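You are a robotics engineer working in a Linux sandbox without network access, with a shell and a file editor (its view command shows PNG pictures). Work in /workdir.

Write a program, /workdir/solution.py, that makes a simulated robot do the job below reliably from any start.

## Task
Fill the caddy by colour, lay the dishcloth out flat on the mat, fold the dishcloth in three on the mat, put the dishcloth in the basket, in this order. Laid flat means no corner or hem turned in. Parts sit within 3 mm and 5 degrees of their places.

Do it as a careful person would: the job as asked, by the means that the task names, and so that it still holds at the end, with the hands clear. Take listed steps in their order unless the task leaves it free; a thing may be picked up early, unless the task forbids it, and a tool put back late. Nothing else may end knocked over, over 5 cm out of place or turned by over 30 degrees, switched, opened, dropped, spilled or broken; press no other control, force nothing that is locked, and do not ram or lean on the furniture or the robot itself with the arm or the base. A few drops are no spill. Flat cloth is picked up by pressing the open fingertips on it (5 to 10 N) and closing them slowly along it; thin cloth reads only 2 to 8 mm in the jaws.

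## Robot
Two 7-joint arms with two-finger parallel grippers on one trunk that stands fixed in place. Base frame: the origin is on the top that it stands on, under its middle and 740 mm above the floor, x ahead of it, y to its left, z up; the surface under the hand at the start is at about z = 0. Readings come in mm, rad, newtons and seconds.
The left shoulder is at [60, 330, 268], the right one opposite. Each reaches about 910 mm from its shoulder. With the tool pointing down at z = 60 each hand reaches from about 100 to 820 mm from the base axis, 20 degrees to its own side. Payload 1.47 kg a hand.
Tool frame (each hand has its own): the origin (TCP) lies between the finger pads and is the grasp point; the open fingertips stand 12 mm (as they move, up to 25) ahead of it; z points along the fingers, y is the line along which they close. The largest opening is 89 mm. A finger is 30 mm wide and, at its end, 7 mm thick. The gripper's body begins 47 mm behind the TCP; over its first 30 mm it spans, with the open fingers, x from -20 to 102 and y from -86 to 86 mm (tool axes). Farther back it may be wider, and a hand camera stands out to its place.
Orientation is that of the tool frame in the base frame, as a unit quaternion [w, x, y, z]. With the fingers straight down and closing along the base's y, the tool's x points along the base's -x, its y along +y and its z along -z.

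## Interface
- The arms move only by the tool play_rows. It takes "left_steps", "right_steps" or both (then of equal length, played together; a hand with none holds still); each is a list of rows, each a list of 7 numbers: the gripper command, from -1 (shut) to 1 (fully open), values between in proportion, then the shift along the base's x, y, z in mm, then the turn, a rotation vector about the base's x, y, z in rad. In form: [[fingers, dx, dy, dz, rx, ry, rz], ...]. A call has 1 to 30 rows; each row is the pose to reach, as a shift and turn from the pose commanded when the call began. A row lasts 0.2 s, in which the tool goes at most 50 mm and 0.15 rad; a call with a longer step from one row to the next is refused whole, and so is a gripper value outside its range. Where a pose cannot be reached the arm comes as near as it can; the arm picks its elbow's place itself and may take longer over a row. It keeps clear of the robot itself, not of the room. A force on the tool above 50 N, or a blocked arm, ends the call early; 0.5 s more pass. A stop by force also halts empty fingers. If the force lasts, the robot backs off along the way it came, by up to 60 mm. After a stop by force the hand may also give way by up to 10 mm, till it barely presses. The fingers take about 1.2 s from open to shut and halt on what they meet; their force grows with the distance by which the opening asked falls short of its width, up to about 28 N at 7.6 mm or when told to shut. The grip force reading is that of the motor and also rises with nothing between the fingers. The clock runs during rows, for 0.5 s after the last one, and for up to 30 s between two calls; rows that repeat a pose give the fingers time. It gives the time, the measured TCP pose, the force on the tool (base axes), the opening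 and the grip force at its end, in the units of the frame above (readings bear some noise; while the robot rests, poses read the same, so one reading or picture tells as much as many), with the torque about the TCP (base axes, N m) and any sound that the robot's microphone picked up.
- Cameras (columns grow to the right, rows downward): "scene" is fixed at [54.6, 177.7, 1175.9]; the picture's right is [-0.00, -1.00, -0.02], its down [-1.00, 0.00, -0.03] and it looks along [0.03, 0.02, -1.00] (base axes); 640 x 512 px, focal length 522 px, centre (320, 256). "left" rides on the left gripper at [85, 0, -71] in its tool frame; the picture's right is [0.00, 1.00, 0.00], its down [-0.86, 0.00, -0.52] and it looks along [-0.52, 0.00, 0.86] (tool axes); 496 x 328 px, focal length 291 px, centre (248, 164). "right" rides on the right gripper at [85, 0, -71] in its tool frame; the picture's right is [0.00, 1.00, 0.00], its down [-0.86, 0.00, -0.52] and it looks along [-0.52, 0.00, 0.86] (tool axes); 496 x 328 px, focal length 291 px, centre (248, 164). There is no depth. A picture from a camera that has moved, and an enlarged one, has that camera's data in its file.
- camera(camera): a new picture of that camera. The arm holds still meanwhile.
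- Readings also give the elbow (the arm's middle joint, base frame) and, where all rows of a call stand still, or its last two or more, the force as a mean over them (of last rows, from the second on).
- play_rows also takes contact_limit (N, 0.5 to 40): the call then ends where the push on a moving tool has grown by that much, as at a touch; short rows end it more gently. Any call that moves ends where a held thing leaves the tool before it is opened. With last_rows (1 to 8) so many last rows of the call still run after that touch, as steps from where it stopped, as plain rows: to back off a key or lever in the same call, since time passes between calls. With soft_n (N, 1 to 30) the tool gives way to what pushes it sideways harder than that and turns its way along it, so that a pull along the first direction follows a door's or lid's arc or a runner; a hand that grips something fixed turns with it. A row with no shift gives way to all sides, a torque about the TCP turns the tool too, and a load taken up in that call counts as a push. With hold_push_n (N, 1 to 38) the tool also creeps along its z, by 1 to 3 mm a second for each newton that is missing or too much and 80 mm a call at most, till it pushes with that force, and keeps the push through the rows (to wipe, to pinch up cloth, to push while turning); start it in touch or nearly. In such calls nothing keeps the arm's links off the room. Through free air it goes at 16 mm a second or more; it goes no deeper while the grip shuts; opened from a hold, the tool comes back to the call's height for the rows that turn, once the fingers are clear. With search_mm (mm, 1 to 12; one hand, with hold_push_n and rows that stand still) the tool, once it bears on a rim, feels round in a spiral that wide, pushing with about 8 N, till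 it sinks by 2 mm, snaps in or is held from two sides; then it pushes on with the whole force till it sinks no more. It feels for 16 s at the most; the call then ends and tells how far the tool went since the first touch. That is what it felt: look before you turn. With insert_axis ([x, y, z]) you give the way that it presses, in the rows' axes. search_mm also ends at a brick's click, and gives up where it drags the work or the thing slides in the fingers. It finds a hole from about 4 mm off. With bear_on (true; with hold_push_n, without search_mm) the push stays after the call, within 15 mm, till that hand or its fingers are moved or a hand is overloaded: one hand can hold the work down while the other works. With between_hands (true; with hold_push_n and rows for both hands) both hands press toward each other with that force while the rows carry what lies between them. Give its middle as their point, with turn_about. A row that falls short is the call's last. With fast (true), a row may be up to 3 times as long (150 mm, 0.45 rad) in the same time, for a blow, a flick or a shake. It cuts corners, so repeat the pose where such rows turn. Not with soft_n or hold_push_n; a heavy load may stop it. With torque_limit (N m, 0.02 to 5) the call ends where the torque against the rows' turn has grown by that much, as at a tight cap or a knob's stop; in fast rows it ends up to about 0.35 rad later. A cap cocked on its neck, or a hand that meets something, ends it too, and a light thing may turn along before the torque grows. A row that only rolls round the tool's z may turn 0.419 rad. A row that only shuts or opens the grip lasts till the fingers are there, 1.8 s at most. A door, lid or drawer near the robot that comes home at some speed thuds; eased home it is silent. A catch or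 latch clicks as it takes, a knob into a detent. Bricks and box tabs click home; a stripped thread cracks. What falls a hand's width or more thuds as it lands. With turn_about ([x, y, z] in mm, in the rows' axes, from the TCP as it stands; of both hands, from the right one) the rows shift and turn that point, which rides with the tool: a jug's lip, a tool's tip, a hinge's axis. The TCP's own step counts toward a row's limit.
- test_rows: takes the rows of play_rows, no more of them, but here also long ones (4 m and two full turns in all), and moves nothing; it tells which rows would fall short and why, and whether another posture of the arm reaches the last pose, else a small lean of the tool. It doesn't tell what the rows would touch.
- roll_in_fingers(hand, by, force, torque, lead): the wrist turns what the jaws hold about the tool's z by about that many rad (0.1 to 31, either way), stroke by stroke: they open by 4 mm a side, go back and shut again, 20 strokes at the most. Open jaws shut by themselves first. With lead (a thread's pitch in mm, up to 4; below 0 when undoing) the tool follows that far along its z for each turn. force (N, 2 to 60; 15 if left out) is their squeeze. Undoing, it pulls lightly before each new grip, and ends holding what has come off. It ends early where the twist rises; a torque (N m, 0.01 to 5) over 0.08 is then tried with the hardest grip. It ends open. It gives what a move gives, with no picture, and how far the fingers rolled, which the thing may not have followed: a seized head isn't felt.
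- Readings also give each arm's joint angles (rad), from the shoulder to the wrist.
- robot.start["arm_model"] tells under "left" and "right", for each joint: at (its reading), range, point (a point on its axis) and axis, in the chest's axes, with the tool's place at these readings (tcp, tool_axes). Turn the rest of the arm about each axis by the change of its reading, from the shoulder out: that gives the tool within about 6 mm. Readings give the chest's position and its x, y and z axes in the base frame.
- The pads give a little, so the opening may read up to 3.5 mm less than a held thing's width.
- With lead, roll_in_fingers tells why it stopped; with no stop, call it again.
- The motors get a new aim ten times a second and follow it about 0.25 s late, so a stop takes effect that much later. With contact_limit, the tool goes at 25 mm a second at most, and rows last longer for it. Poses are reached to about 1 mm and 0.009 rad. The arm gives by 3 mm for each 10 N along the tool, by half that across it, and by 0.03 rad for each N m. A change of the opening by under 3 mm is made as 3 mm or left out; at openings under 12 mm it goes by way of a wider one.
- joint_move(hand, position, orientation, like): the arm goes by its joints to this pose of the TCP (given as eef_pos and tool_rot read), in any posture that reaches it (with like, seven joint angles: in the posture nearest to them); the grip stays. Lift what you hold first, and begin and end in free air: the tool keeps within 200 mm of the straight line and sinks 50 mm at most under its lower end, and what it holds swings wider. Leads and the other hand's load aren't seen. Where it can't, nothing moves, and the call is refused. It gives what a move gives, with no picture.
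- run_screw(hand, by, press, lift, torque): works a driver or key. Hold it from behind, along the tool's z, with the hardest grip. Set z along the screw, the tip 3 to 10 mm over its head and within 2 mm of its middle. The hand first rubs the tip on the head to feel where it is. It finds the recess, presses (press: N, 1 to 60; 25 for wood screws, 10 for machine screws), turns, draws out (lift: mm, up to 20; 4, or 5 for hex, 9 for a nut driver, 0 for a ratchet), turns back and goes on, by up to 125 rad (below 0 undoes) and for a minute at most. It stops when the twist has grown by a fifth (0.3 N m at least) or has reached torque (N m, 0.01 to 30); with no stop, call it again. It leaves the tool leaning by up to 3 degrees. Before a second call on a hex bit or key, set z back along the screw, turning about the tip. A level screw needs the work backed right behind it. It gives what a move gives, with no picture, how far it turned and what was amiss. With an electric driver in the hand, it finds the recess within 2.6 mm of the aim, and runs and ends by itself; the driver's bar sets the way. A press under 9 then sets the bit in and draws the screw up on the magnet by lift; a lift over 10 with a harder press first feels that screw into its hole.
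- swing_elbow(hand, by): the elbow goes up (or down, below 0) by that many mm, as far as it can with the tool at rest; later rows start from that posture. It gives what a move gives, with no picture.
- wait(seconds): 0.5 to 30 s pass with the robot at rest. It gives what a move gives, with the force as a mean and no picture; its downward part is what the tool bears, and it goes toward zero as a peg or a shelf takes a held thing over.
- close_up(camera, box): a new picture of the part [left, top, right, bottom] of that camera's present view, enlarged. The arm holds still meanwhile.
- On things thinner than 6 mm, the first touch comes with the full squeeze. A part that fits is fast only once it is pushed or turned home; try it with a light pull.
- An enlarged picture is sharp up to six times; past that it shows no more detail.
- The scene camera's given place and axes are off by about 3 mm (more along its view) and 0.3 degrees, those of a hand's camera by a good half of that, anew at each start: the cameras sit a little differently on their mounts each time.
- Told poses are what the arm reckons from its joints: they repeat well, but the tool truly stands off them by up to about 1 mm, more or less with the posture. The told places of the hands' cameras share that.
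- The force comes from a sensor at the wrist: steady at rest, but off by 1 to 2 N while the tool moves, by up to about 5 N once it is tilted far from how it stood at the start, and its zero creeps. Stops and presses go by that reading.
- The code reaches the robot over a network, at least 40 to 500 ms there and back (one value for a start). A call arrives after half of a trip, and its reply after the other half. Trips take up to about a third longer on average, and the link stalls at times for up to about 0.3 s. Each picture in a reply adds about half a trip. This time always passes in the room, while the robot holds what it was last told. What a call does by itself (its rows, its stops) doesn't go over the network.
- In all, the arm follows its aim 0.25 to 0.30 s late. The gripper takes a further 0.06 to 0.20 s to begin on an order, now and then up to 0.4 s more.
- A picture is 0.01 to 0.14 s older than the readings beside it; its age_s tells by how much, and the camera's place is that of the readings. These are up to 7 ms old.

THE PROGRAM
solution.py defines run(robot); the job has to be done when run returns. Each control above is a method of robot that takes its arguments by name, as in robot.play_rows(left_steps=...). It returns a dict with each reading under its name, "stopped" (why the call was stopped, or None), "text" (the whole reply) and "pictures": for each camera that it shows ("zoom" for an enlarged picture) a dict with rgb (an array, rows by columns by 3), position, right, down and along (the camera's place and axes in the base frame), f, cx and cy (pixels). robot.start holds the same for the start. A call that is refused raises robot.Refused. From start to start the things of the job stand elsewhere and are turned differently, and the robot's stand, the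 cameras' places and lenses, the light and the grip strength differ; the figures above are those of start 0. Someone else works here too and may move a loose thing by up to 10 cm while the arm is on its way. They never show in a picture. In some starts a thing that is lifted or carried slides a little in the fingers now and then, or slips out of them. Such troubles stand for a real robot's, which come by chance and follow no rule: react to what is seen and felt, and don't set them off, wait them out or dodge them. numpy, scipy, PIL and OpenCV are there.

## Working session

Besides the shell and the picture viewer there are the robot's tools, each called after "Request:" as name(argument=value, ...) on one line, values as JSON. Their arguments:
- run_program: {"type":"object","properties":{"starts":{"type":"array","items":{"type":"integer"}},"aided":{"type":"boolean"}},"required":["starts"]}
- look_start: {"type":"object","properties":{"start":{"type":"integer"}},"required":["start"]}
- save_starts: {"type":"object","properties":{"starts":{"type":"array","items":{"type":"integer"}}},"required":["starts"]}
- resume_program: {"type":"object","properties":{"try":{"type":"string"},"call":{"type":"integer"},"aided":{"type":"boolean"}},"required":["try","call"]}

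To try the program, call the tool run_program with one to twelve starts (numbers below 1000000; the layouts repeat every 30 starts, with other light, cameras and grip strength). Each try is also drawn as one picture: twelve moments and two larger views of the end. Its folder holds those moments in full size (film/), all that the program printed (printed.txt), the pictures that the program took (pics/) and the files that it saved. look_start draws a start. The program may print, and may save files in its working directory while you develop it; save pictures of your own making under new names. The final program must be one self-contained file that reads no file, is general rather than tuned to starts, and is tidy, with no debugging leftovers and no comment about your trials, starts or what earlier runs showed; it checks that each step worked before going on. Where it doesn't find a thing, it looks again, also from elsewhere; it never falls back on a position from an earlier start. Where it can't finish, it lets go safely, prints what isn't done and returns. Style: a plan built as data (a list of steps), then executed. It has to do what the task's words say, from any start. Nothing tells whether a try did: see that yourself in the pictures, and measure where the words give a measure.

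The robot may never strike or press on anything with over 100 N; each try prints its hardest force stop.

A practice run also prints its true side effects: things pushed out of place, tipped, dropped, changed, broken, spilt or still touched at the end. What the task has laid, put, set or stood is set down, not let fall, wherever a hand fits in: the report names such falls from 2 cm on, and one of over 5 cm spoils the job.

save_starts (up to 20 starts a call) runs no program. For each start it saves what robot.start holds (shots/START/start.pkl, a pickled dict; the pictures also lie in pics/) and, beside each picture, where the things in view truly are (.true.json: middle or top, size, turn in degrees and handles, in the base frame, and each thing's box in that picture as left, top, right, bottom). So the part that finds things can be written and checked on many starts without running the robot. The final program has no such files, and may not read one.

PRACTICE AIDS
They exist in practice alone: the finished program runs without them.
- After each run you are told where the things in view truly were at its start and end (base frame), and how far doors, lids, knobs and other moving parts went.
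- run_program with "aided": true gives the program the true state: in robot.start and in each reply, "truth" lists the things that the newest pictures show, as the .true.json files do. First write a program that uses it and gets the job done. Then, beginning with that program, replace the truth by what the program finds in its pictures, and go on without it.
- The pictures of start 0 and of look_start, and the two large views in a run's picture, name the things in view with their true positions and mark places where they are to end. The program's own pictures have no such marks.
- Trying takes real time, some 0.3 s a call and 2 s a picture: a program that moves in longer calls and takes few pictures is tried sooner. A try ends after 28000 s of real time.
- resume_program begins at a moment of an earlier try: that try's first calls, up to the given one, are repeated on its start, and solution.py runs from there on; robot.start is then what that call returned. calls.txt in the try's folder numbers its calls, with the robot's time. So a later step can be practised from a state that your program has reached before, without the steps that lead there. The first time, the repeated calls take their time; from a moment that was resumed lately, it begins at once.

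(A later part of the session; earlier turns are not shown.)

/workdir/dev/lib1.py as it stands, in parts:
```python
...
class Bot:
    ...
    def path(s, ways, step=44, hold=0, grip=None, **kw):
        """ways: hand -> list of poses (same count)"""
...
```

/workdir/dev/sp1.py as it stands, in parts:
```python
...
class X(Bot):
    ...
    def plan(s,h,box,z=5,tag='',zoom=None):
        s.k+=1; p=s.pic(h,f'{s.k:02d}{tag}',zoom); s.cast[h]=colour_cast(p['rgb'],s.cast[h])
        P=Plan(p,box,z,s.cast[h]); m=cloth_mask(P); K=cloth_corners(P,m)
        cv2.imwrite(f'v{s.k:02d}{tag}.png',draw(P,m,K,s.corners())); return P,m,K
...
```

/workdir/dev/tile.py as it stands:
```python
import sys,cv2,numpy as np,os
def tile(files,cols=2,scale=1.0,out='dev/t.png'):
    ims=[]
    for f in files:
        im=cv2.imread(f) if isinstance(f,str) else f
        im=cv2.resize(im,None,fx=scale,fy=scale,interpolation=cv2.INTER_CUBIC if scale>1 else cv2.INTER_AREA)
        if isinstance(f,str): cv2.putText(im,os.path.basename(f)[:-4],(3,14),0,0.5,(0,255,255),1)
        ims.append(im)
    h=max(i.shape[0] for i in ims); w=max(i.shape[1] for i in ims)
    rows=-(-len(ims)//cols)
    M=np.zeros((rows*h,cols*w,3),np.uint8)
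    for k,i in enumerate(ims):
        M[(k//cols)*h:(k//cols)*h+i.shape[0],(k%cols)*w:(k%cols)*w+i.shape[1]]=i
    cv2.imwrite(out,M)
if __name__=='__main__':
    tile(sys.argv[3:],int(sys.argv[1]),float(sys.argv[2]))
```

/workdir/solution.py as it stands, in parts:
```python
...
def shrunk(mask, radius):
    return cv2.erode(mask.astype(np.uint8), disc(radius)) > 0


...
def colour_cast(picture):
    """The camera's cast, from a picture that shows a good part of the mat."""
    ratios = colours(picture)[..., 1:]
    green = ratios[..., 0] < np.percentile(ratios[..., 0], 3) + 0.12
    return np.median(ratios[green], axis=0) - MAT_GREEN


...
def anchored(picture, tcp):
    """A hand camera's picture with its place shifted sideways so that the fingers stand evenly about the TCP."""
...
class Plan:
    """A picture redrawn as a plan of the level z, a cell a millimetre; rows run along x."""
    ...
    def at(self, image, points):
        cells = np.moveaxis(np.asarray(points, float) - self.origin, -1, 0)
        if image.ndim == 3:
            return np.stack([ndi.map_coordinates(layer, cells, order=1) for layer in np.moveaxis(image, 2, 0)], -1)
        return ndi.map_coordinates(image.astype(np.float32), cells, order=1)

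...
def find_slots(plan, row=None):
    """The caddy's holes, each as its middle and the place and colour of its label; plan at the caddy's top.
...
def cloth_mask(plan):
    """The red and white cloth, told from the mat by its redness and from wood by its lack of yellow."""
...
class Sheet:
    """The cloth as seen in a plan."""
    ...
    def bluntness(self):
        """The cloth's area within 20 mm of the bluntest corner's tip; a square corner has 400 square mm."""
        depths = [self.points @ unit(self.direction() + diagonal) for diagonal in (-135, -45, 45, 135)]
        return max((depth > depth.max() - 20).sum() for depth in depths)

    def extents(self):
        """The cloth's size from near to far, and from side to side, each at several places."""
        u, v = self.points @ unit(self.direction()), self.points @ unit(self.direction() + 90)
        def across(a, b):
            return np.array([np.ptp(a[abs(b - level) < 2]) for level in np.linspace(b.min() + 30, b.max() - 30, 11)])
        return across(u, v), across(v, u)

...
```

Request:
run_program(starts=[60,61,62,63,64,65,66,67,68,69,70,71], aided=false)

```text
start 60: the program ran to its end; ended at 413 s after 212 calls; force stops 0; side effects: none; picture: runs/059_start60/film.png
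truly, at the start (base frame, mm): mint tin middle [223.0, -126.0, 36.0], turned 129.0 degrees; assam tin middle [440.0, -123.0, 36.0], turned 40.0 degrees; rooibos tin middle [100.0, -140.0, 36.0], turned 160.0 degrees; camomile tin middle [358.0, -137.0, 36.0], turned 84.0 degrees; jasmine tin middle [293.0, -125.0, 36.0], turned 100.0 degrees; dishcloth middle [304.0, 585.0, 23.0], its own corners [[164.0, 529.0, 9.0], [412.0, 515.0, 13.0], [444.0, 644.0, 9.0], [193.0, 675.0, 9.0]], 32% lying open; cloth basket top [278.0, 593.0, 8.0], turned 80.0 degrees; basket middle [278.0, 593.0, 21.0], turned 80.0 degrees; tea caddy middle [295.0, -225.0, 14.0], turned 90.0 degrees
truly, at the end (base frame, mm): mint tin middle [412.0, -237.0, 42.0], turned 130.0 degrees; assam tin middle [353.0, -238.0, 42.0], turned 41.0 degrees; rooibos tin middle [295.0, -237.0, 42.0], turned 160.0 degrees; camomile tin middle [238.0, -238.0, 42.0], turned 84.0 degrees; jasmine tin middle [179.0, -238.0, 42.0], turned 101.0 degrees; dishcloth middle [262.0, 595.0, 12.0], its own corners [[427.0, 642.0, 22.0], [395.0, 514.0, 18.0], [105.0, 544.0, 10.0], [146.0, 678.0, 34.0]], 36% lying open; mat top [280.0, 180.0, 3.0], turned 90.0 degrees; cloth basket top [278.0, 593.0, 8.0], turned 80.0 degrees; tea caddy middle [295.0, -225.0, 14.0], turned 90.0 degrees; basket middle [278.0, 593.0, 21.0], turned 80.0 degrees
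Done: find the mat
Done: fill the caddy by colour
Done: lay the dishcloth out flat
Done: fold the dishcloth in three
Done: put the dishcloth in the basket

start 61: the program ran to its end; ended at 461 s after 252 calls; force stops 0; side effects: none; picture: runs/059_start61/film.png
truly, at the start (base frame, mm): mint tin middle [225.0, -135.0, 36.0], turned 129.0 degrees; assam tin middle [433.0, -124.0, 36.0], turned 53.0 degrees; rooibos tin middle [91.0, -122.0, 36.0], turned 154.0 degrees; camomile tin middle [355.0, -127.0, 36.0], turned 84.0 degrees; jasmine tin middle [290.0, -114.0, 36.0], turned 96.0 degrees; dishcloth middle [280.0, 585.0, 23.0], its own corners [[148.0, 512.0, 9.0], [396.0, 528.0, 13.0], [411.0, 660.0, 9.0], [159.0, 660.0, 9.0]], 32% lying open; mat top [280.0, 180.0, 3.0], turned 90.0 degrees; cloth basket top [254.0, 589.0, 8.0], turned 87.0 degrees; basket middle [254.0, 589.0, 21.0], turned 87.0 degrees; tea caddy middle [295.0, -225.0, 14.0], turned 90.0 degrees
truly, at the end (base frame, mm): mint tin middle [407.0, -257.0, 42.0], turned 125.0 degrees; assam tin middle [352.0, -253.0, 42.0], turned 42.0 degrees; rooibos tin middle [294.0, -248.0, 42.0], turned 150.0 degrees; camomile tin middle [235.0, -244.0, 42.0], turned 78.0 degrees; jasmine tin middle [178.0, -239.0, 42.0], turned 92.0 degrees; dishcloth middle [252.0, 583.0, 14.0], its own corners [[410.0, 643.0, 12.0], [393.0, 520.0, 9.0], [134.0, 510.0, 26.0], [128.0, 653.0, 38.0]], 35% lying open; mat top [280.0, 180.0, 3.0], turned 90.0 degrees; cloth basket top [254.0, 588.0, 8.0], turned 87.0 degrees; tea caddy middle [293.0, -237.0, 14.0], turned 86.0 degrees; basket middle [254.0, 588.0, 21.0], turned 87.0 degrees
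Done: find the mat
Setback: a tin slid in the fingers
Setback: a tin slid in the fingers
Done: fill the caddy by colour
Done: lay the dishcloth out flat
Done: fold the dishcloth in three
Done: put the dishcloth in the basket

start 62: the program ran to its end; ended at 358 s after 200 calls; force stops 0; side effects: none; picture: runs/059_start62/film.png
truly, at the start (base frame, mm): mint tin middle [222.0, -125.0, 36.0], turned 125.0 degrees; assam tin middle [437.0, -134.0, 36.0], turned 47.0 degrees; rooibos tin middle [99.0, -135.0, 36.0], turned 158.0 degrees; camomile tin middle [365.0, -145.0, 36.0], turned 90.0 degrees; jasmine tin middle [291.0, -129.0, 36.0], turned 105.0 degrees; dishcloth middle [264.0, 593.0, 23.0], its own corners [[139.0, 510.0, 9.0], [384.0, 547.0, 13.0], [388.0, 680.0, 9.0], [137.0, 658.0, 9.0]], 32% lying open; mat top [280.0, 180.0, 3.0], turned 90.0 degrees; cloth basket top [237.0, 595.0, 8.0], turned 92.0 degrees; basket middle [237.0, 595.0, 21.0], turned 92.0 degrees; tea caddy middle [295.0, -225.0, 14.0], turned 90.0 degrees
truly, at the end (base frame, mm): mint tin middle [411.0, -238.0, 42.0], turned 125.0 degrees; assam tin middle [353.0, -238.0, 42.0], turned 47.0 degrees; rooibos tin middle [295.0, -237.0, 42.0], turned 157.0 degrees; camomile tin middle [236.0, -237.0, 42.0], turned 90.0 degrees; jasmine tin middle [178.0, -237.0, 42.0], turned 105.0 degrees; dishcloth middle [285.0, 84.0, 10.0], its own corners [[438.0, 142.0, 12.0], [426.0, 3.0, 7.0], [133.0, 17.0, 8.0], [157.0, 160.0, 29.0]], 36% lying open; mat top [280.0, 180.0, 3.0], turned 90.0 degrees; basket middle [237.0, 595.0, 21.0], turned 92.0 degrees
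Done: find the mat
Done: fill the caddy by colour
Done: lay the dishcloth out flat
Done: fold the dishcloth in three
Setback: the cloth is no longer where it was
Setback: the cloth is no longer where it was
Setback: the cloth is no longer where it was
Setback: the cloth is no longer where it was
Not done: put the dishcloth in the basket

start 63: the program ran to its end; ended at 475 s after 232 calls; force stops 0; side effects: none; picture: runs/059_start63/film.png
truly, at the start (base frame, mm): mint tin middle [222.0, -125.0, 36.0], turned 125.0 degrees; assam tin middle [451.0, -119.0, 36.0], turned 44.0 degrees; rooibos tin middle [102.0, -137.0, 36.0], turned 159.0 degrees; camomile tin middle [365.0, -124.0, 36.0], turned 72.0 degrees; jasmine tin middle [294.0, -116.0, 36.0], turned 90.0 degrees; dishcloth middle [298.0, 605.0, 23.0], its own corners [[174.0, 520.0, 9.0], [419.0, 561.0, 13.0], [421.0, 694.0, 9.0], [170.0, 668.0, 9.0]], 32% lying open; cloth basket top [271.0, 607.0, 8.0], turned 93.0 degrees; basket middle [271.0, 607.0, 21.0], turned 93.0 degrees; tea caddy middle [295.0, -225.0, 14.0], turned 90.0 degrees
truly, at the end (base frame, mm): mint tin middle [410.0, -238.0, 42.0], turned 125.0 degrees; assam tin middle [352.0, -237.0, 42.0], turned 45.0 degrees; rooibos tin middle [295.0, -237.0, 42.0], turned 158.0 degrees; camomile tin middle [236.0, -237.0, 42.0], turned 71.0 degrees; jasmine tin middle [178.0, -237.0, 42.0], turned 89.0 degrees; dishcloth middle [280.0, 601.0, 15.0], its own corners [[409.0, 683.0, 22.0], [427.0, 551.0, 11.0], [168.0, 525.0, 23.0], [150.0, 652.0, 35.0]], 34% lying open; mat top [280.0, 180.0, 3.0], turned 90.0 degrees; cloth basket top [271.0, 603.0, 8.0], turned 93.0 degrees; tea caddy middle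 [295.0, -225.0, 14.0], turned 90.0 degrees; basket middle [271.0, 603.0, 21.0], turned 93.0 degrees
Done: find the mat
Setback: a tin slid in the fingers
Done: fill the caddy by colour
Done: lay the dishcloth out flat
Done: fold the dishcloth in three
Done: put the dishcloth in the basket

start 64: the program ran to its end; ended at 443 s after 240 calls; force stops 0; side effects: none; picture: runs/059_start64/film.png
truly, at the start (base frame, mm): mint tin middle [225.0, -129.0, 36.0], turned 122.0 degrees; assam tin middle [441.0, -131.0, 36.0], turned 35.0 degrees; rooibos tin middle [132.0, -139.0, 36.0], turned 164.0 degrees; camomile tin middle [373.0, -130.0, 36.0], turned 74.0 degrees; jasmine tin middle [311.0, -120.0, 36.0], turned 96.0 degrees; dishcloth middle [286.0, 562.0, 23.0], its own corners [[160.0, 481.0, 9.0], [406.0, 513.0, 13.0], [412.0, 646.0, 9.0], [161.0, 629.0, 9.0]], 32% lying open; cloth basket top [260.0, 565.0, 8.0], turned 91.0 degrees; tea caddy middle [295.0, -225.0, 14.0], turned 90.0 degrees; basket middle [260.0, 565.0, 21.0], turned 91.0 degrees
truly, at the end (base frame, mm): mint tin middle [410.0, -238.0, 42.0], turned 121.0 degrees; assam tin middle [353.0, -237.0, 42.0], turned 36.0 degrees; rooibos tin middle [294.0, -237.0, 42.0], turned 168.0 degrees; camomile tin middle [236.0, -237.0, 42.0], turned 73.0 degrees; jasmine tin middle [179.0, -237.0, 42.0], turned 96.0 degrees; dishcloth middle [255.0, 553.0, 13.0], its own corners [[399.0, 636.0, 25.0], [394.0, 527.0, 9.0], [117.0, 470.0, 24.0], [118.0, 598.0, 31.0]], 35% lying open; mat top [280.0, 180.0, 3.0], turned 90.0 degrees; cloth basket top [260.0, 563.0, 8.0], turned 91.0 degrees; tea caddy middle [295.0, -225.0, 14.0], turned 90.0 degrees; basket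 middle [260.0, 563.0, 21.0], turned 91.0 degrees
Done: find the mat
Setback: a tin slid in the fingers
Done: fill the caddy by colour
Done: lay the dishcloth out flat
Done: fold the dishcloth in three
Done: put the dishcloth in the basket

start 65: the program ran to its end; ended at 423 s after 214 calls; force stops 0; side effects: none; picture: runs/059_start65/film.png
truly, at the start (base frame, mm): mint tin middle [222.0, -122.0, 36.0], turned 128.0 degrees; assam tin middle [435.0, -123.0, 36.0], turned 44.0 degrees; rooibos tin middle [113.0, -135.0, 36.0], turned 165.0 degrees; camomile tin middle [361.0, -123.0, 36.0], turned 69.0 degrees; jasmine tin middle [288.0, -120.0, 36.0], turned 89.0 degrees; dishcloth middle [225.0, 587.0, 23.0], its own corners [[100.0, 503.0, 9.0], [345.0, 540.0, 13.0], [349.0, 674.0, 9.0], [98.0, 652.0, 9.0]], 32% lying open; mat top [280.0, 180.0, 3.0], turned 90.0 degrees; basket middle [198.0, 589.0, 21.0], turned 92.0 degrees; tea caddy middle [295.0, -225.0, 14.0], turned 90.0 degrees
truly, at the end (base frame, mm): mint tin middle [410.0, -238.0, 42.0], turned 128.0 degrees; assam tin middle [354.0, -237.0, 42.0], turned 44.0 degrees; rooibos tin middle [294.0, -237.0, 42.0], turned 166.0 degrees; camomile tin middle [237.0, -237.0, 42.0], turned 68.0 degrees; jasmine tin middle [180.0, -237.0, 42.0], turned 89.0 degrees; dishcloth middle [199.0, 581.0, 15.0], its own corners [[355.0, 665.0, 9.0], [340.0, 512.0, 9.0], [57.0, 492.0, 16.0], [70.0, 652.0, 18.0]], 39% lying open; mat top [280.0, 180.0, 3.0], turned 90.0 degrees; cloth basket top [198.0, 589.0, 8.0], turned 92.0 degrees; tea caddy middle [295.0, -225.0, 14.0], turned 90.0 degrees; basket middle [198.0, 589.0, 21.0], turned 92.0 degrees
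Done: find the mat
Done: fill the caddy by colour
Done: lay the dishcloth out flat
Done: fold the dishcloth in three
Done: put the dishcloth in the basket

start 66: the program ran to its end; ended at 697 s after 306 calls; force stops 0; side effects: none; picture: runs/059_start66/film.png
truly, at the start (base frame, mm): mint tin middle [222.0, -125.0, 36.0], turned 125.0 degrees; assam tin middle [445.0, -128.0, 36.0], turned 51.0 degrees; rooibos tin middle [139.0, -134.0, 36.0], turned 157.0 degrees; camomile tin middle [369.0, -125.0, 36.0], turned 65.0 degrees; jasmine tin middle [293.0, -134.0, 36.0], turned 101.0 degrees; dishcloth middle [253.0, 607.0, 23.0], its own corners [[153.0, 495.0, 9.0], [382.0, 591.0, 13.0], [353.0, 721.0, 9.0], [115.0, 638.0, 9.0]], 32% lying open; mat top [280.0, 180.0, 3.0], turned 90.0 degrees; cloth basket top [227.0, 602.0, 8.0], turned 106.0 degrees; basket middle [227.0, 602.0, 21.0], turned 106.0 degrees; tea caddy middle [295.0, -225.0, 14.0], turned 90.0 degrees
truly, at the end (base frame, mm): mint tin middle [411.0, -237.0, 42.0], turned 126.0 degrees; assam tin middle [353.0, -236.0, 42.0], turned 50.0 degrees; rooibos tin middle [294.0, -237.0, 42.0], turned 157.0 degrees; camomile tin middle [236.0, -235.0, 42.0], turned 64.0 degrees; jasmine tin middle [179.0, -236.0, 42.0], turned 101.0 degrees; dishcloth middle [226.0, 594.0, 15.0], its own corners [[68.0, 629.0, 9.0], [120.0, 484.0, 9.0], [383.0, 573.0, 9.0], [330.0, 706.0, 15.0]], 37% lying open; mat top [280.0, 180.0, 3.0], turned 90.0 degrees; cloth basket top [227.0, 602.0, 8.0], turned 106.0 degrees; tea caddy middle [295.0, -225.0, 14.0], turned 90.0 degrees; basket middle [227.0, 602.0, 21.0], turned 106.0 degrees
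Done: find the mat
Done: fill the caddy by colour
Done: lay the dishcloth out flat
Done: fold the dishcloth in three
Done: put the dishcloth in the basket

start 67: the program ran to its end; ended at 741 s after 331 calls; force stops 0; side effects: none; picture: runs/059_start67/film.png
truly, at the start (base frame, mm): mint tin middle [222.0, -125.0, 36.0], turned 125.0 degrees; assam tin middle [440.0, -130.0, 36.0], turned 47.0 degrees; rooibos tin middle [104.0, -138.0, 36.0], turned -179.0 degrees; camomile tin middle [371.0, -134.0, 36.0], turned 77.0 degrees; jasmine tin middle [311.0, -125.0, 36.0], turned 92.0 degrees; dishcloth middle [308.0, 573.0, 23.0], its own corners [[173.0, 508.0, 9.0], [421.0, 510.0, 13.0], [444.0, 641.0, 9.0], [192.0, 655.0, 9.0]], 32% lying open; mat top [280.0, 180.0, 3.0], turned 90.0 degrees; cloth basket top [282.0, 579.0, 8.0], turned 84.0 degrees; basket middle [282.0, 579.0, 21.0], turned 84.0 degrees; tea caddy middle [295.0, -225.0, 14.0], turned 90.0 degrees
truly, at the end (base frame, mm): mint tin middle [411.0, -237.0, 42.0], turned 125.0 degrees; assam tin middle [353.0, -237.0, 42.0], turned 48.0 degrees; rooibos tin middle [294.0, -237.0, 42.0], turned -178.0 degrees; camomile tin middle [236.0, -237.0, 42.0], turned 78.0 degrees; jasmine tin middle [179.0, -237.0, 42.0], turned 92.0 degrees; dishcloth middle [289.0, 578.0, 13.0], its own corners [[426.0, 636.0, 13.0], [414.0, 510.0, 9.0], [138.0, 535.0, 9.0], [154.0, 646.0, 25.0]], 34% lying open; mat top [280.0, 180.0, 3.0], turned 90.0 degrees; cloth basket top [282.0, 579.0, 8.0], turned 84.0 degrees; tea caddy middle [295.0, -225.0, 14.0], turned 90.0 degrees; basket middle [282.0, 579.0, 21.0], turned 84.0 degrees
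Done: find the mat
Done: fill the caddy by colour
Done: lay the dishcloth out flat
Done: fold the dishcloth in three
Setback: the fold came apart
Done: lay the dishcloth out flat
Done: fold the dishcloth in three
Done: put the dishcloth in the basket

start 68: the program ran to its end; ended at 405 s after 208 calls; force stops 0; side effects: none; picture: runs/059_start68/film.png
truly, at the start (base frame, mm): mint tin middle [222.0, -125.0, 36.0], turned 125.0 degrees; assam tin middle [442.0, -126.0, 36.0], turned 41.0 degrees; rooibos tin middle [86.0, -131.0, 36.0], turned 174.0 degrees; camomile tin middle [372.0, -112.0, 36.0], turned 77.0 degrees; jasmine tin middle [290.0, -141.0, 36.0], turned 105.0 degrees; dishcloth middle [271.0, 586.0, 23.0], its own corners [[132.0, 528.0, 9.0], [380.0, 516.0, 13.0], [410.0, 646.0, 9.0], [160.0, 674.0, 9.0]], 32% lying open; cloth basket top [246.0, 593.0, 8.0], turned 81.0 degrees; basket middle [246.0, 593.0, 21.0], turned 81.0 degrees; tea caddy middle [295.0, -225.0, 14.0], turned 90.0 degrees
truly, at the end (base frame, mm): mint tin middle [411.0, -237.0, 42.0], turned 126.0 degrees; assam tin middle [353.0, -237.0, 42.0], turned 42.0 degrees; rooibos tin middle [295.0, -236.0, 42.0], turned 175.0 degrees; camomile tin middle [236.0, -237.0, 42.0], turned 77.0 degrees; jasmine tin middle [179.0, -236.0, 42.0], turned 105.0 degrees; dishcloth middle [236.0, 588.0, 13.0], its own corners [[396.0, 624.0, 21.0], [363.0, 503.0, 9.0], [88.0, 538.0, 12.0], [116.0, 659.0, 30.0]], 37% lying open; mat top [280.0, 180.0, 3.0], turned 90.0 degrees; cloth basket top [246.0, 593.0, 8.0], turned 81.0 degrees; tea caddy middle [295.0, -225.0, 14.0], turned 90.0 degrees; basket middle [246.0, 593.0, 21.0], turned 81.0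 degrees
Done: find the mat
Done: fill the caddy by colour
Done: lay the dishcloth out flat
Done: fold the dishcloth in three
Done: put the dishcloth in the basket

start 69: the program ran to its end; ended at 480 s after 258 calls; force stops 0; side effects: none; picture: runs/059_start69/film.png
truly, at the start (base frame, mm): mint tin middle [223.0, -125.0, 36.0], turned 123.0 degrees; assam tin middle [440.0, -116.0, 36.0], turned 53.0 degrees; rooibos tin middle [145.0, -124.0, 36.0], turned 157.0 degrees; camomile tin middle [369.0, -126.0, 36.0], turned 72.0 degrees; jasmine tin middle [296.0, -132.0, 36.0], turned 84.0 degrees; dishcloth middle [240.0, 606.0, 23.0], its own corners [[123.0, 512.0, 9.0], [364.0, 570.0, 13.0], [357.0, 703.0, 9.0], [109.0, 660.0, 9.0]], 32% lying open; mat top [280.0, 180.0, 3.0], turned 90.0 degrees; cloth basket top [214.0, 606.0, 8.0], turned 97.0 degrees; basket middle [214.0, 606.0, 21.0], turned 97.0 degrees; tea caddy middle [295.0, -225.0, 14.0], turned 90.0 degrees
truly, at the end (base frame, mm): mint tin middle [409.0, -254.0, 42.0], turned 119.0 degrees; assam tin middle [351.0, -250.0, 42.0], turned 49.0 degrees; rooibos tin middle [292.0, -247.0, 42.0], turned 154.0 degrees; camomile tin middle [235.0, -242.0, 42.0], turned 69.0 degrees; jasmine tin middle [178.0, -239.0, 42.0], turned 81.0 degrees; dishcloth middle [223.0, 605.0, 16.0], its own corners [[357.0, 705.0, 16.0], [368.0, 561.0, 9.0], [94.0, 531.0, 17.0], [80.0, 634.0, 29.0]], 35% lying open; mat top [280.0, 180.0, 3.0], turned 90.0 degrees; cloth basket top [214.0, 605.0, 8.0], turned 97.0 degrees; tea caddy middle [294.0, -234.0, 14.0], turned 87.0 degrees; basket middle [214.0, 605.0, 21.0], turned 97.0 degrees
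Done: find the mat
Setback: a tin slid in the fingers
Done: fill the caddy by colour
Done: lay the dishcloth out flat
Done: fold the dishcloth in three
Setback: the cloth is no longer where it was
Done: put the dishcloth in the basket

start 70: the program ran to its end; ended at 624 s after 259 calls; force stops 1, the hardest at 50 N; side effects: none; picture: runs/059_start70/film.png
truly, at the start (base frame, mm): mint tin middle [222.0, -125.0, 36.0], turned 125.0 degrees; assam tin middle [443.0, -120.0, 36.0], turned 44.0 degrees; rooibos tin middle [120.0, -130.0, 36.0], turned 172.0 degrees; camomile tin middle [377.0, -120.0, 36.0], turned 80.0 degrees; jasmine tin middle [302.0, -130.0, 36.0], turned 90.0 degrees; dishcloth middle [197.0, 582.0, 23.0], its own corners [[89.0, 478.0, 9.0], [324.0, 556.0, 13.0], [305.0, 689.0, 9.0], [61.0, 624.0, 9.0]], 32% lying open; mat top [280.0, 180.0, 3.0], turned 90.0 degrees; cloth basket top [171.0, 579.0, 8.0], turned 102.0 degrees; basket middle [171.0, 579.0, 21.0], turned 102.0 degrees; tea caddy middle [295.0, -225.0, 14.0], turned 90.0 degrees
truly, at the end (base frame, mm): mint tin middle [410.0, -238.0, 42.0], turned 122.0 degrees; assam tin middle [353.0, -237.0, 42.0], turned 45.0 degrees; rooibos tin middle [294.0, -237.0, 42.0], turned 172.0 degrees; camomile tin middle [237.0, -237.0, 42.0], turned 81.0 degrees; jasmine tin middle [179.0, -238.0, 42.0], turned 90.0 degrees; dishcloth middle [174.0, 582.0, 15.0], its own corners [[19.0, 614.0, 40.0], [66.0, 492.0, 9.0], [324.0, 540.0, 9.0], [285.0, 676.0, 21.0]], 34% lying open; mat top [280.0, 180.0, 3.0], turned 90.0 degrees; cloth basket top [171.0, 579.0, 8.0], turned 102.0 degrees; tea caddy middle [295.0, -225.0, 14.0], turned 90.0 degrees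; basket middle [171.0, 579.0, 21.0], turned 102.0 degrees
Done: find the mat
Done: fill the caddy by colour
Setback: the cloth slipped out of the fingers or the way was blocked
Done: lay the dishcloth out flat
Done: fold the dishcloth in three
Done: put the dishcloth in the basket

start 71: the program ran to its end; ended at 613 s after 292 calls; force stops 0; side effects: none; picture: runs/059_start71/film.png
truly, at the start (base frame, mm): mint tin middle [222.0, -125.0, 36.0], turned 125.0 degrees; assam tin middle [443.0, -120.0, 36.0], turned 47.0 degrees; rooibos tin middle [112.0, -132.0, 36.0], turned -177.0 degrees; camomile tin middle [362.0, -128.0, 36.0], turned 67.0 degrees; jasmine tin middle [295.0, -118.0, 36.0], turned 85.0 degrees; dishcloth middle [277.0, 584.0, 23.0], its own corners [[153.0, 500.0, 9.0], [398.0, 539.0, 13.0], [401.0, 672.0, 9.0], [150.0, 648.0, 9.0]], 32% lying open; cloth basket top [250.0, 586.0, 8.0], turned 92.0 degrees; basket middle [250.0, 586.0, 21.0], turned 92.0 degrees
truly, at the end (base frame, mm): mint tin middle [410.0, -237.0, 42.0], turned 125.0 degrees; assam tin middle [353.0, -238.0, 42.0], turned 47.0 degrees; rooibos tin middle [294.0, -237.0, 42.0], turned -176.0 degrees; camomile tin middle [236.0, -237.0, 42.0], turned 65.0 degrees; jasmine tin middle [178.0, -237.0, 42.0], turned 85.0 degrees; dishcloth middle [260.0, 595.0, 14.0], its own corners [[108.0, 656.0, 34.0], [116.0, 533.0, 20.0], [392.0, 521.0, 9.0], [390.0, 667.0, 9.0]], 34% lying open; mat top [280.0, 180.0, 3.0], turned 90.0 degrees; cloth basket top [250.0, 586.0, 8.0], turned 92.0 degrees; tea caddy middle [295.0, -225.0, 14.0], turned 90.0 degrees; basket middle [250.0, 586.0, 21.0], turned 92.0 degrees
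Done: find the mat
Setback: a tin slid in the fingers
Done: fill the caddy by colour
Done: lay the dishcloth out flat
Done: fold the dishcloth in three
Setback: the end of the folded cloth was not caught whole
Done: put the dishcloth in the basket
```

```bash
cd /workdir; ls runs/059_start62 runs/059_start62/pics | head -30; ls runs/059_start62/pics/*.png | wc -l; cat runs/059_start62/pics/$(ls runs/059_start62/pics | grep json | tail -1); tail -45 runs/059_start62/calls.txt | tr '\n' ';'; ls runs/059_start62/pics/*.png | tail -22 | xargs -n1 basename | tr '\n' ' '
```

```text
runs/059_start62:
calls.txt
film
film.png
pics
printed.txt
solution.py

runs/059_start62/pics:
000_left.json
000_left.png
000_right.json
000_right.png
000_scene.json
000_scene.png
004_right.json
004_right.png
008_left.json
008_left.png
010_left.json
010_left.png
013_left.json
013_left.png
015_left.json
015_left.png
019_left.json
019_left.png
021_left.json
021_left.png
024_left.json
63
{"position": [320.4, 180.8, 540.2], "right": [1.0, -0.0014, -0.0032], "down": [-0.0014, -1.0, 0.0002], "along": [-0.0032, -0.0002, -1.0], "f": 291.2, "cx": 248.0, "cy": 164.0, "age_s": 0.041}156 273.9 s play_rows;157 276.1 s play_rows;158 278.6 s play_rows;159 280.1 s play_rows;160 284.8 s play_rows;161 287.2 s play_rows;162 287.4 s camera;163 291.1 s play_rows;164 293.1 s play_rows;165 293.3 s camera;166 294.7 s play_rows;167 297.4 s play_rows;168 298.9 s play_rows;169 303.2 s play_rows;170 304.6 s play_rows;171 308.7 s play_rows;172 308.9 s camera;173 309.1 s camera;174 311.3 s play_rows;175 313.0 s play_rows;176 314.2 s play_rows;177 316.2 s play_rows;178 319.6 s play_rows;179 322.4 s play_rows;180 322.8 s camera;181 326.7 s play_rows;182 326.8 s camera;183 327.8 s play_rows;184 331.5 s play_rows;185 331.6 s camera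;186 335.5 s play_rows;187 335.6 s camera;188 336.6 s play_rows;189 340.3 s play_rows;190 340.4 s camera;191 344.3 s play_rows;192 344.4 s camera;193 345.4 s play_rows;194 349.1 s play_rows;195 349.2 s camera;196 353.1 s play_rows;197 353.2 s camera;198 354.2 s play_rows;199 357.9 s play_rows;200 358.0 s camera;123_left.png 125_left.png 128_left.png 136_left.png 141_left.png 144_left.png 157_right.png 159_right.png 169_left.png 194_right.png 197_left.png 205_left.png 206_right.png 214_right.png 216_right.png 220_right.png 222_right.png 225_right.png 227_right.png 231_right.png 233_right.png 236_right.png 
```

```bash
cd /workdir; cat > dev/ld.py <<'E'
import sys,json,glob,cv2,numpy as np
sys.path.insert(0,'/workdir'); sys.path.insert(0,'/workdir/dev')
from tile import tile
def load(f):
    f=f[:-4] if f.endswith('.png') else f
    p=json.load(open(f+'.json')); p={k:(np.array(v) if isinstance(v,list) else v) for k,v in p.items()}
    p['rgb']=cv2.imread(f+'.png')[...,::-1].copy(); return p
def tcp_of(p):
    r,d,a=p['right'],p['down'],p['along']
    x=-0.857*d-0.515*a; z=-0.515*d+0.857*a
    return p['position']-85*x+71*z
def pics(run): return sorted(f for f in glob.glob('/workdir/runs/%s/pics/*.png'%run) if '000_' not in f)
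if __name__=='__main__':
    for f in pics(sys.argv[1]):
        p=load(f); print(f.split('/')[-1][:-4],tcp_of(p).round().astype(int).tolist(),end='; ')
E
python3 - <<'E'
import sys; sys.path.insert(0,'/workdir/dev')
from ld import *
from solution import *
R='runs/059_start62/pics/'
ims=[]
for a,b in (('214','216'),('220','222')):
    ps,pc=load(R+a+'_right'),load(R+b+'_right'); cast=colour_cast(ps)
    S=Sheet(Plan(ps,cast,(300,180),(280,380),5)); tcp=tcp_of(pc); print(tcp,cast)
    pl=Plan(anchored(pc,tcp),cast,tcp[:2],150,4); m=cloth_mask(pl); o=S.plan.at(S.mask,pl.xy)>0.5
    print(shrunk((m!=o)&pl.seen,7).sum())
    v=np.dstack([m*255,o*255,pl.seen*90]).astype(np.uint8)[::-1,::-1]
    ims+=[ps['rgb'][...,::-1].copy(),pc['rgb'][...,::-1].copy(),cv2.resize(v,(496,328))]
tile(ims,3,1)
E
```

```text
[380.5487732   6.3293082 175.1611044] [ 0.02136032 -0.01999546]
640
[379.580369    5.6540082 174.023727 ] [ 0.02011911 -0.01930119]
684
```

View /workdir/dev/t.png

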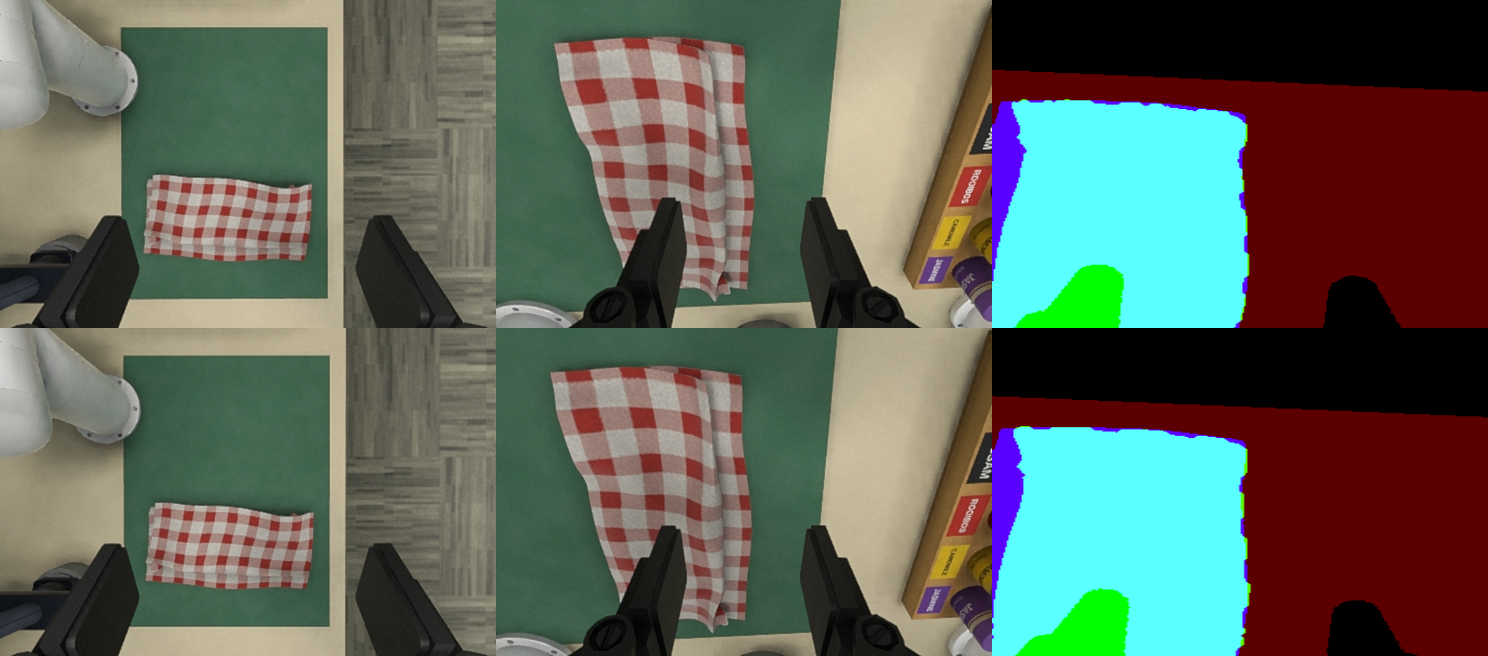

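```bash
cd /workdir; python3 dev/ld.py 059_start61 | cut -c1-2600; echo; python3 dev/ld.py 059_start69 | cut -c1-2000; echo; python3 - <<'E'
import sys; sys.path.insert(0,'/workdir/dev')
from ld import *
from solution import *
for r in ('059_start61','059_start69'):
    for f in pics(r):
        p=load(f); t=tcp_of(p)
        if 'left' in f and t[2]>400 and t[1]<0:
            s=find_slots(Plan(p,colour_cast(p),(230,-130),(290,290),28),np.array([1.,0])); print(f[-22:],[x[0].round().tolist() for x in s])
E
```

```text
004_right [320, 145, 435]; 008_left [278, -125, 436]; 010_left [177, -240, 163]; 013_left [288, -117, 187]; 015_left [288, -114, 117]; 019_left [288, -114, 53]; 021_left [287, -114, 88]; 023_left [288, -131, 89]; 026_left [270, -184, 89]; 028_left [223, -211, 88]; 036_left [234, -241, 163]; 038_left [354, -129, 188]; 040_left [355, -126, 117]; 044_left [353, -127, 52]; 046_left [353, -127, 89]; 049_left [314, -164, 87]; 051_left [274, -202, 89]; 059_left [293, -242, 163]; 061_left [128, -124, 186]; 063_left [88, -122, 118]; 067_left [88, -123, 52]; 069_left [88, -123, 88]; 072_left [156, -98, 88]; 074_left [224, -72, 89]; 077_left [271, -92, 88]; 079_left [290, -138, 88]; 082_left [292, -187, 88]; 089_left [350, -242, 164]; 091_left [432, -127, 187]; 093_left [431, -125, 118]; 097_left [431, -125, 52]; 099_left [431, -125, 88]; 102_left [391, -182, 88]; 110_left [278, -125, 436]; 113_left [348, -258, 162]; 115_left [431, -129, 187]; 117_left [431, -124, 117]; 121_left [431, -124, 52]; 123_left [431, -123, 88]; 131_left [279, -126, 436]; 133_left [348, -258, 163]; 136_left [432, -125, 187]; 138_left [432, -122, 117]; 141_left [433, -122, 53]; 143_left [432, -122, 89]; 146_left [391, -188, 89]; 153_left [405, -263, 164]; 155_left [223, -138, 188]; 157_left [224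, -136, 118]; 160_left [222, -136, 52]; 163_left [222, -135, 88]; 165_left [280, -160, 88]; 167_left [337, -184, 88]; 169_left [395, -207, 88]; 172_left [415, -254, 88]; 179_left [279, -125, 435]; 184_left [264, 590, 415]; 188_left [368, 536, 175]; 201_right [319, 144, 435]; 203_right [324, 86, 175]; 212_left [381, 255, 176]; 237_right [320, 145, 436]; 240_left [414, 284, 175]; 248_left [412, 117, 85]; 249_right [182, 108, 85]; 257_right [320, 145, 435]; 259_right [376, 19, 174]; 269_right [321, 145, 436]; 272_left [264, 589, 416]; 275_left [486, 42, 175]; 280_right [520, -114, 285]; 291_left [265, 589, 416]; 

004_right [320, 145, 435]; 008_left [282, -125, 436]; 010_left [181, -241, 162]; 013_left [299, -136, 188]; 015_left [301, -133, 117]; 019_left [301, -133, 52]; 021_left [301, -133, 89]; 024_left [274, -174, 88]; 026_left [229, -207, 88]; 034_left [239, -241, 163]; 036_left [370, -130, 188]; 038_left [375, -128, 117]; 042_left [374, -127, 52]; 044_left [374, -127, 88]; 047_left [330, -164, 88]; 049_left [286, -201, 89]; 057_left [298, -239, 164]; 059_left [150, -128, 187]; 061_left [150, -126, 118]; 069_left [150, -125, 187]; 071_left [132, -162, 186]; 073_left [71, -162, 117]; 077_left [70, -161, 52]; 079_left [70, -161, 88]; 082_left [126, -122, 88]; 084_left [180, -82, 89]; 087_left [227, -63, 88]; 089_left [274, -82, 89]; 092_left [293, -128, 89]; 094_left [296, -183, 88]; 102_left [356, -238, 163]; 104_left [441, -122, 186]; 106_left [445, -117, 117]; 110_left [444, -118, 52]; 112_left [445, -117, 88]; 115_left [402, -177, 88]; 123_left [282, -126, 436]; 125_left [353, -252, 163]; 127_left [439, -124, 188]; 130_left [445, -118, 118]; 133_left [445, -119, 52]; 135_left [445, -119, 88]; 138_left [401, -185, 88]; 145_left [412, -256, 163]; 147_left [227, -130, 187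]; 149_left [229, -126, 118]; 152_left [229, -126, 52]; 155_left [228, -126, 88]; 157_left [287, -152, 88]; 159_left [344, -178, 88]; 162_left [403, -205, 88]; 164_left [422, -251, 89]; 172_left [282, -125, 435]; 176_left [268, 589, 416]; 179_left [342, 580, 175]; 192_right [318, 144, 435]; 194_right [326, 89, 175]; 203_left [356, 249, 175]; 228_right [319, 144, 436]; 231_left [428, 285, 175]; 239_left [431, 115, 85]; 240_right [194, 103, 85]; 248_right [320, 144, 435]; 250_right [382, 9, 175]; 260_right [319, 145, 435]; 262_right [446, -22, 175]; 265_right [320, 145, 435]; 267_right [447, -22, 175]; 276_right [319, 145, 436]; 279_left [267, 588, 415]; 282_left [499, 31, 176]; 287_right [520, -114, 285]; 298_left [268, 589, 416]; 

rt61/pics/008_left.png [[178.0, -239.0], [236.0, -239.0], [294.0, -240.0], [352.0, -241.0], [410.0, -241.0]]
rt61/pics/110_left.png [[175.0, -243.0], [233.0, -247.0], [291.0, -252.0], [349.0, -257.0], [407.0, -261.0]]
rt61/pics/131_left.png [[175.0, -243.0], [233.0, -247.0], [291.0, -252.0], [349.0, -257.0], [407.0, -261.0]]
rt61/pics/179_left.png [[175.0, -243.0], [233.0, -247.0], [291.0, -252.0], [349.0, -257.0], [407.0, -261.0]]
rt69/pics/008_left.png [[180.0, -239.0], [238.0, -239.0], [296.0, -238.0], [354.0, -237.0], [412.0, -237.0]]
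rt69/pics/123_left.png [[177.0, -241.0], [235.0, -244.0], [293.0, -248.0], [351.0, -252.0], [409.0, -255.0]]
rt69/pics/172_left.png [[177.0, -241.0], [235.0, -244.0], [293.0, -248.0], [351.0, -252.0], [409.0, -255.0]]
```

```bash
cd /workdir; for s in 66 67 70 71; do echo "== $s"; python3 dev/ld.py 059_start$s | sed 's/.*_left \[2[78][0-9], -12[0-9], 43[0-9]\];//' ; echo; done; cat > dev/sv.py <<'E'
import sys; sys.path.insert(0,'/workdir/dev')
from ld import *
from solution import *
ims=[]
for r in sys.argv[1:]:
    for f in pics(r)[1:]:
        p=load(f); t=tcp_of(p)
        if 'right' in f and t[2]>400:
            S=Sheet(Plan(p,colour_cast(p),(300,180),(280,380),5))
            im=p['rgb'][:,70:400,::-1].copy(); d=''
            if S.area>0.1:
                a,b=S.extents(); d=[int(q) for q in (a.min(),np.median(a),a.max(),b.min(),np.median(b),b.max(),S.bluntness())]
            cv2.putText(im,'%s %s %.2f'%(r[-2:],f[-13:-10],S.area),(3,20),0,0.7,(0,255,255),2); ims.append(im); print(r,f[-13:-10],round(S.area,3),d)
tile(ims,8,0.72)
E
python3 dev/sv.py 059_start{66,67,70,71}
```

```text
== 66
 143_left [264, 590, 415]; 145_left [352, 593, 175]; 160_right [319, 144, 435]; 162_right [285, 111, 174]; 172_right [288, 115, 175]; 181_left [325, 201, 175]; 207_right [320, 144, 436]; 209_right [389, 62, 174]; 218_left [329, 250, 175]; 242_right [321, 145, 436]; 244_right [432, -14, 174]; 252_left [433, 324, 175]; 268_right [320, 145, 436]; 270_right [432, 41, 174]; 277_left [406, 418, 175]; 301_right [320, 144, 435]; 305_left [428, 266, 175]; 312_left [434, 97, 85]; 313_right [200, 104, 85]; 321_right [321, 145, 435]; 323_right [383, 0, 174]; 331_right [320, 144, 435]; 335_left [264, 589, 415]; 337_left [488, 30, 175]; 343_right [521, -114, 285]; 353_left [265, 589, 416];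 
== 67
 144_left [267, 590, 416]; 147_left [403, 530, 175]; 161_right [320, 145, 435]; 164_right [368, 35, 176]; 173_left [366, 271, 175]; 198_right [320, 144, 435]; 202_left [420, 278, 175]; 209_left [415, 110, 85]; 210_right [180, 107, 84]; 218_right [320, 144, 435]; 220_right [380, 15, 175]; 231_right [320, 144, 436]; 233_right [158, 35, 175]; 241_left [449, 137, 174]; 258_right [321, 144, 435]; 260_right [372, 115, 174]; 269_left [350, 262, 174]; 271_left [417, 280, 175]; 295_right [320, 144, 435]; 297_right [430, 24, 175]; 304_left [380, 401, 175]; 328_right [320, 144, 435]; 331_left [422, 286, 175]; 339_left [426, 117, 86]; 340_right [191, 105, 85]; 347_right [320, 144, 436]; 349_right [385, 16, 175]; 358_right [319, 144, 436]; 361_left [267, 591, 416]; 363_left [503, 52, 176]; 369_right [520, -114, 284]; 379_left [267, 591, 415]; 
== 70
 143_left [266, 588, 415]; 146_left [303, 562, 175]; 159_right [320, 144, 435]; 163_left [267, 589, 416]; 165_left [328, 189, 174]; 167_left [339, 122, 175]; 181_right [320, 144, 436]; 184_right [147, -39, 175]; 192_left [327, 272, 175]; 216_right [320, 144, 435]; 219_right [317, -9, 175]; 226_left [425, 345, 176]; 251_right [320, 144, 435]; 254_left [436, 262, 175]; 262_left [442, 93, 86]; 263_right [207, 98, 85]; 270_right [320, 144, 435]; 273_right [396, -8, 175]; 281_right [319, 145, 436]; 285_left [265, 589, 415]; 287_left [497, 25, 175]; 292_right [520, -114, 285]; 303_left [265, 589, 416]; 
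== 71
 167_left [268, 590, 416]; 169_left [377, 556, 175]; 183_right [320, 143, 435]; 185_right [358, 37, 175]; 194_left [354, 261, 175]; 220_right [320, 144, 435]; 222_right [419, 8, 175]; 230_left [427, 386, 175]; 254_right [320, 144, 435]; 257_left [431, 261, 175]; 265_left [439, 93, 85]; 266_right [206, 95, 85]; 273_right [319, 144, 436]; 276_right [389, -10, 174]; 284_right [320, 144, 436]; 286_right [435, -37, 175]; 295_right [319, 145, 436]; 298_left [267, 590, 416]; 301_left [507, 21, 175]; 306_right [520, -114, 285]; 313_right [319, 144, 436]; 316_left [267, 592, 416]; 318_left [505, 26, 175]; 324_right [520, -114, 284]; 335_left [268, 590, 416]; 
059_start66 160 0.486 [73, 151, 172, 246, 425, 431, 1673]
059_start66 207 0.493 [28, 188, 249, 78, 278, 356, 3013]
059_start66 242 0.888 [284, 293, 303, 375, 379, 388, 582]
059_start66 268 0.957 [249, 292, 302, 375, 412, 420, 1291]
059_start66 301 0.99 [292, 297, 304, 411, 417, 421, 549]
059_start66 321 0.374 [301, 309, 313, 149, 153, 159, 684]
059_start66 331 0.338 [277, 282, 284, 147, 152, 157, 534]
059_start67 161 0.584 [97, 196, 240, 110, 372, 407, 716]
059_start67 198 0.967 [292, 297, 301, 402, 411, 415, 670]
059_start67 218 0.343 [301, 308, 310, 134, 142, 148, 649]
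059_start67 231 0.357 [295, 327, 341, 81, 141, 149, 912]
059_start67 258 0.529 [35, 163, 212, 178, 330, 487, 2820]
059_start67 295 0.868 [259, 264, 267, 406, 413, 417, 509]
059_start67 328 0.975 [293, 297, 299, 409, 413, 418, 593]
059_start67 347 0.35 [297, 303, 305, 136, 146, 153, 704]
059_start67 358 0.31 [264, 269, 272, 137, 147, 152, 570]
059_start70 159 0.517 [101, 176, 233, 80, 377, 396, 1880]
059_start70 181 0.513 [61, 146, 209, 125, 342, 493, 1308]
059_start70 216 0.738 [208, 233, 268, 257, 392, 407, 888]
059_start70 251 0.982 [291, 298, 304, 405, 415, 422, 762]
059_start70 270 0.363 [301, 307, 310, 146, 151, 156, 779]
059_start70 281 0.326 [270, 274, 277, 146, 150, 155, 777]
059_start71 183 0.596 [99, 201, 245, 135, 372, 412, 951]
059_start71 220 0.906 [264, 271, 293, 410, 415, 419, 681]
059_start71 254 0.978 [289, 296, 304, 407, 414, 419, 635]
059_start71 273 0.373 [305, 308, 311, 149, 153, 158, 717]
059_start71 284 0.352 [287, 293, 297, 148, 152, 157, 668]
059_start71 295 0.319 [258, 266, 271, 147, 150, 153, 677]
059_start71 313 0.311 [255, 266, 268, 140, 146, 153, 652]
```

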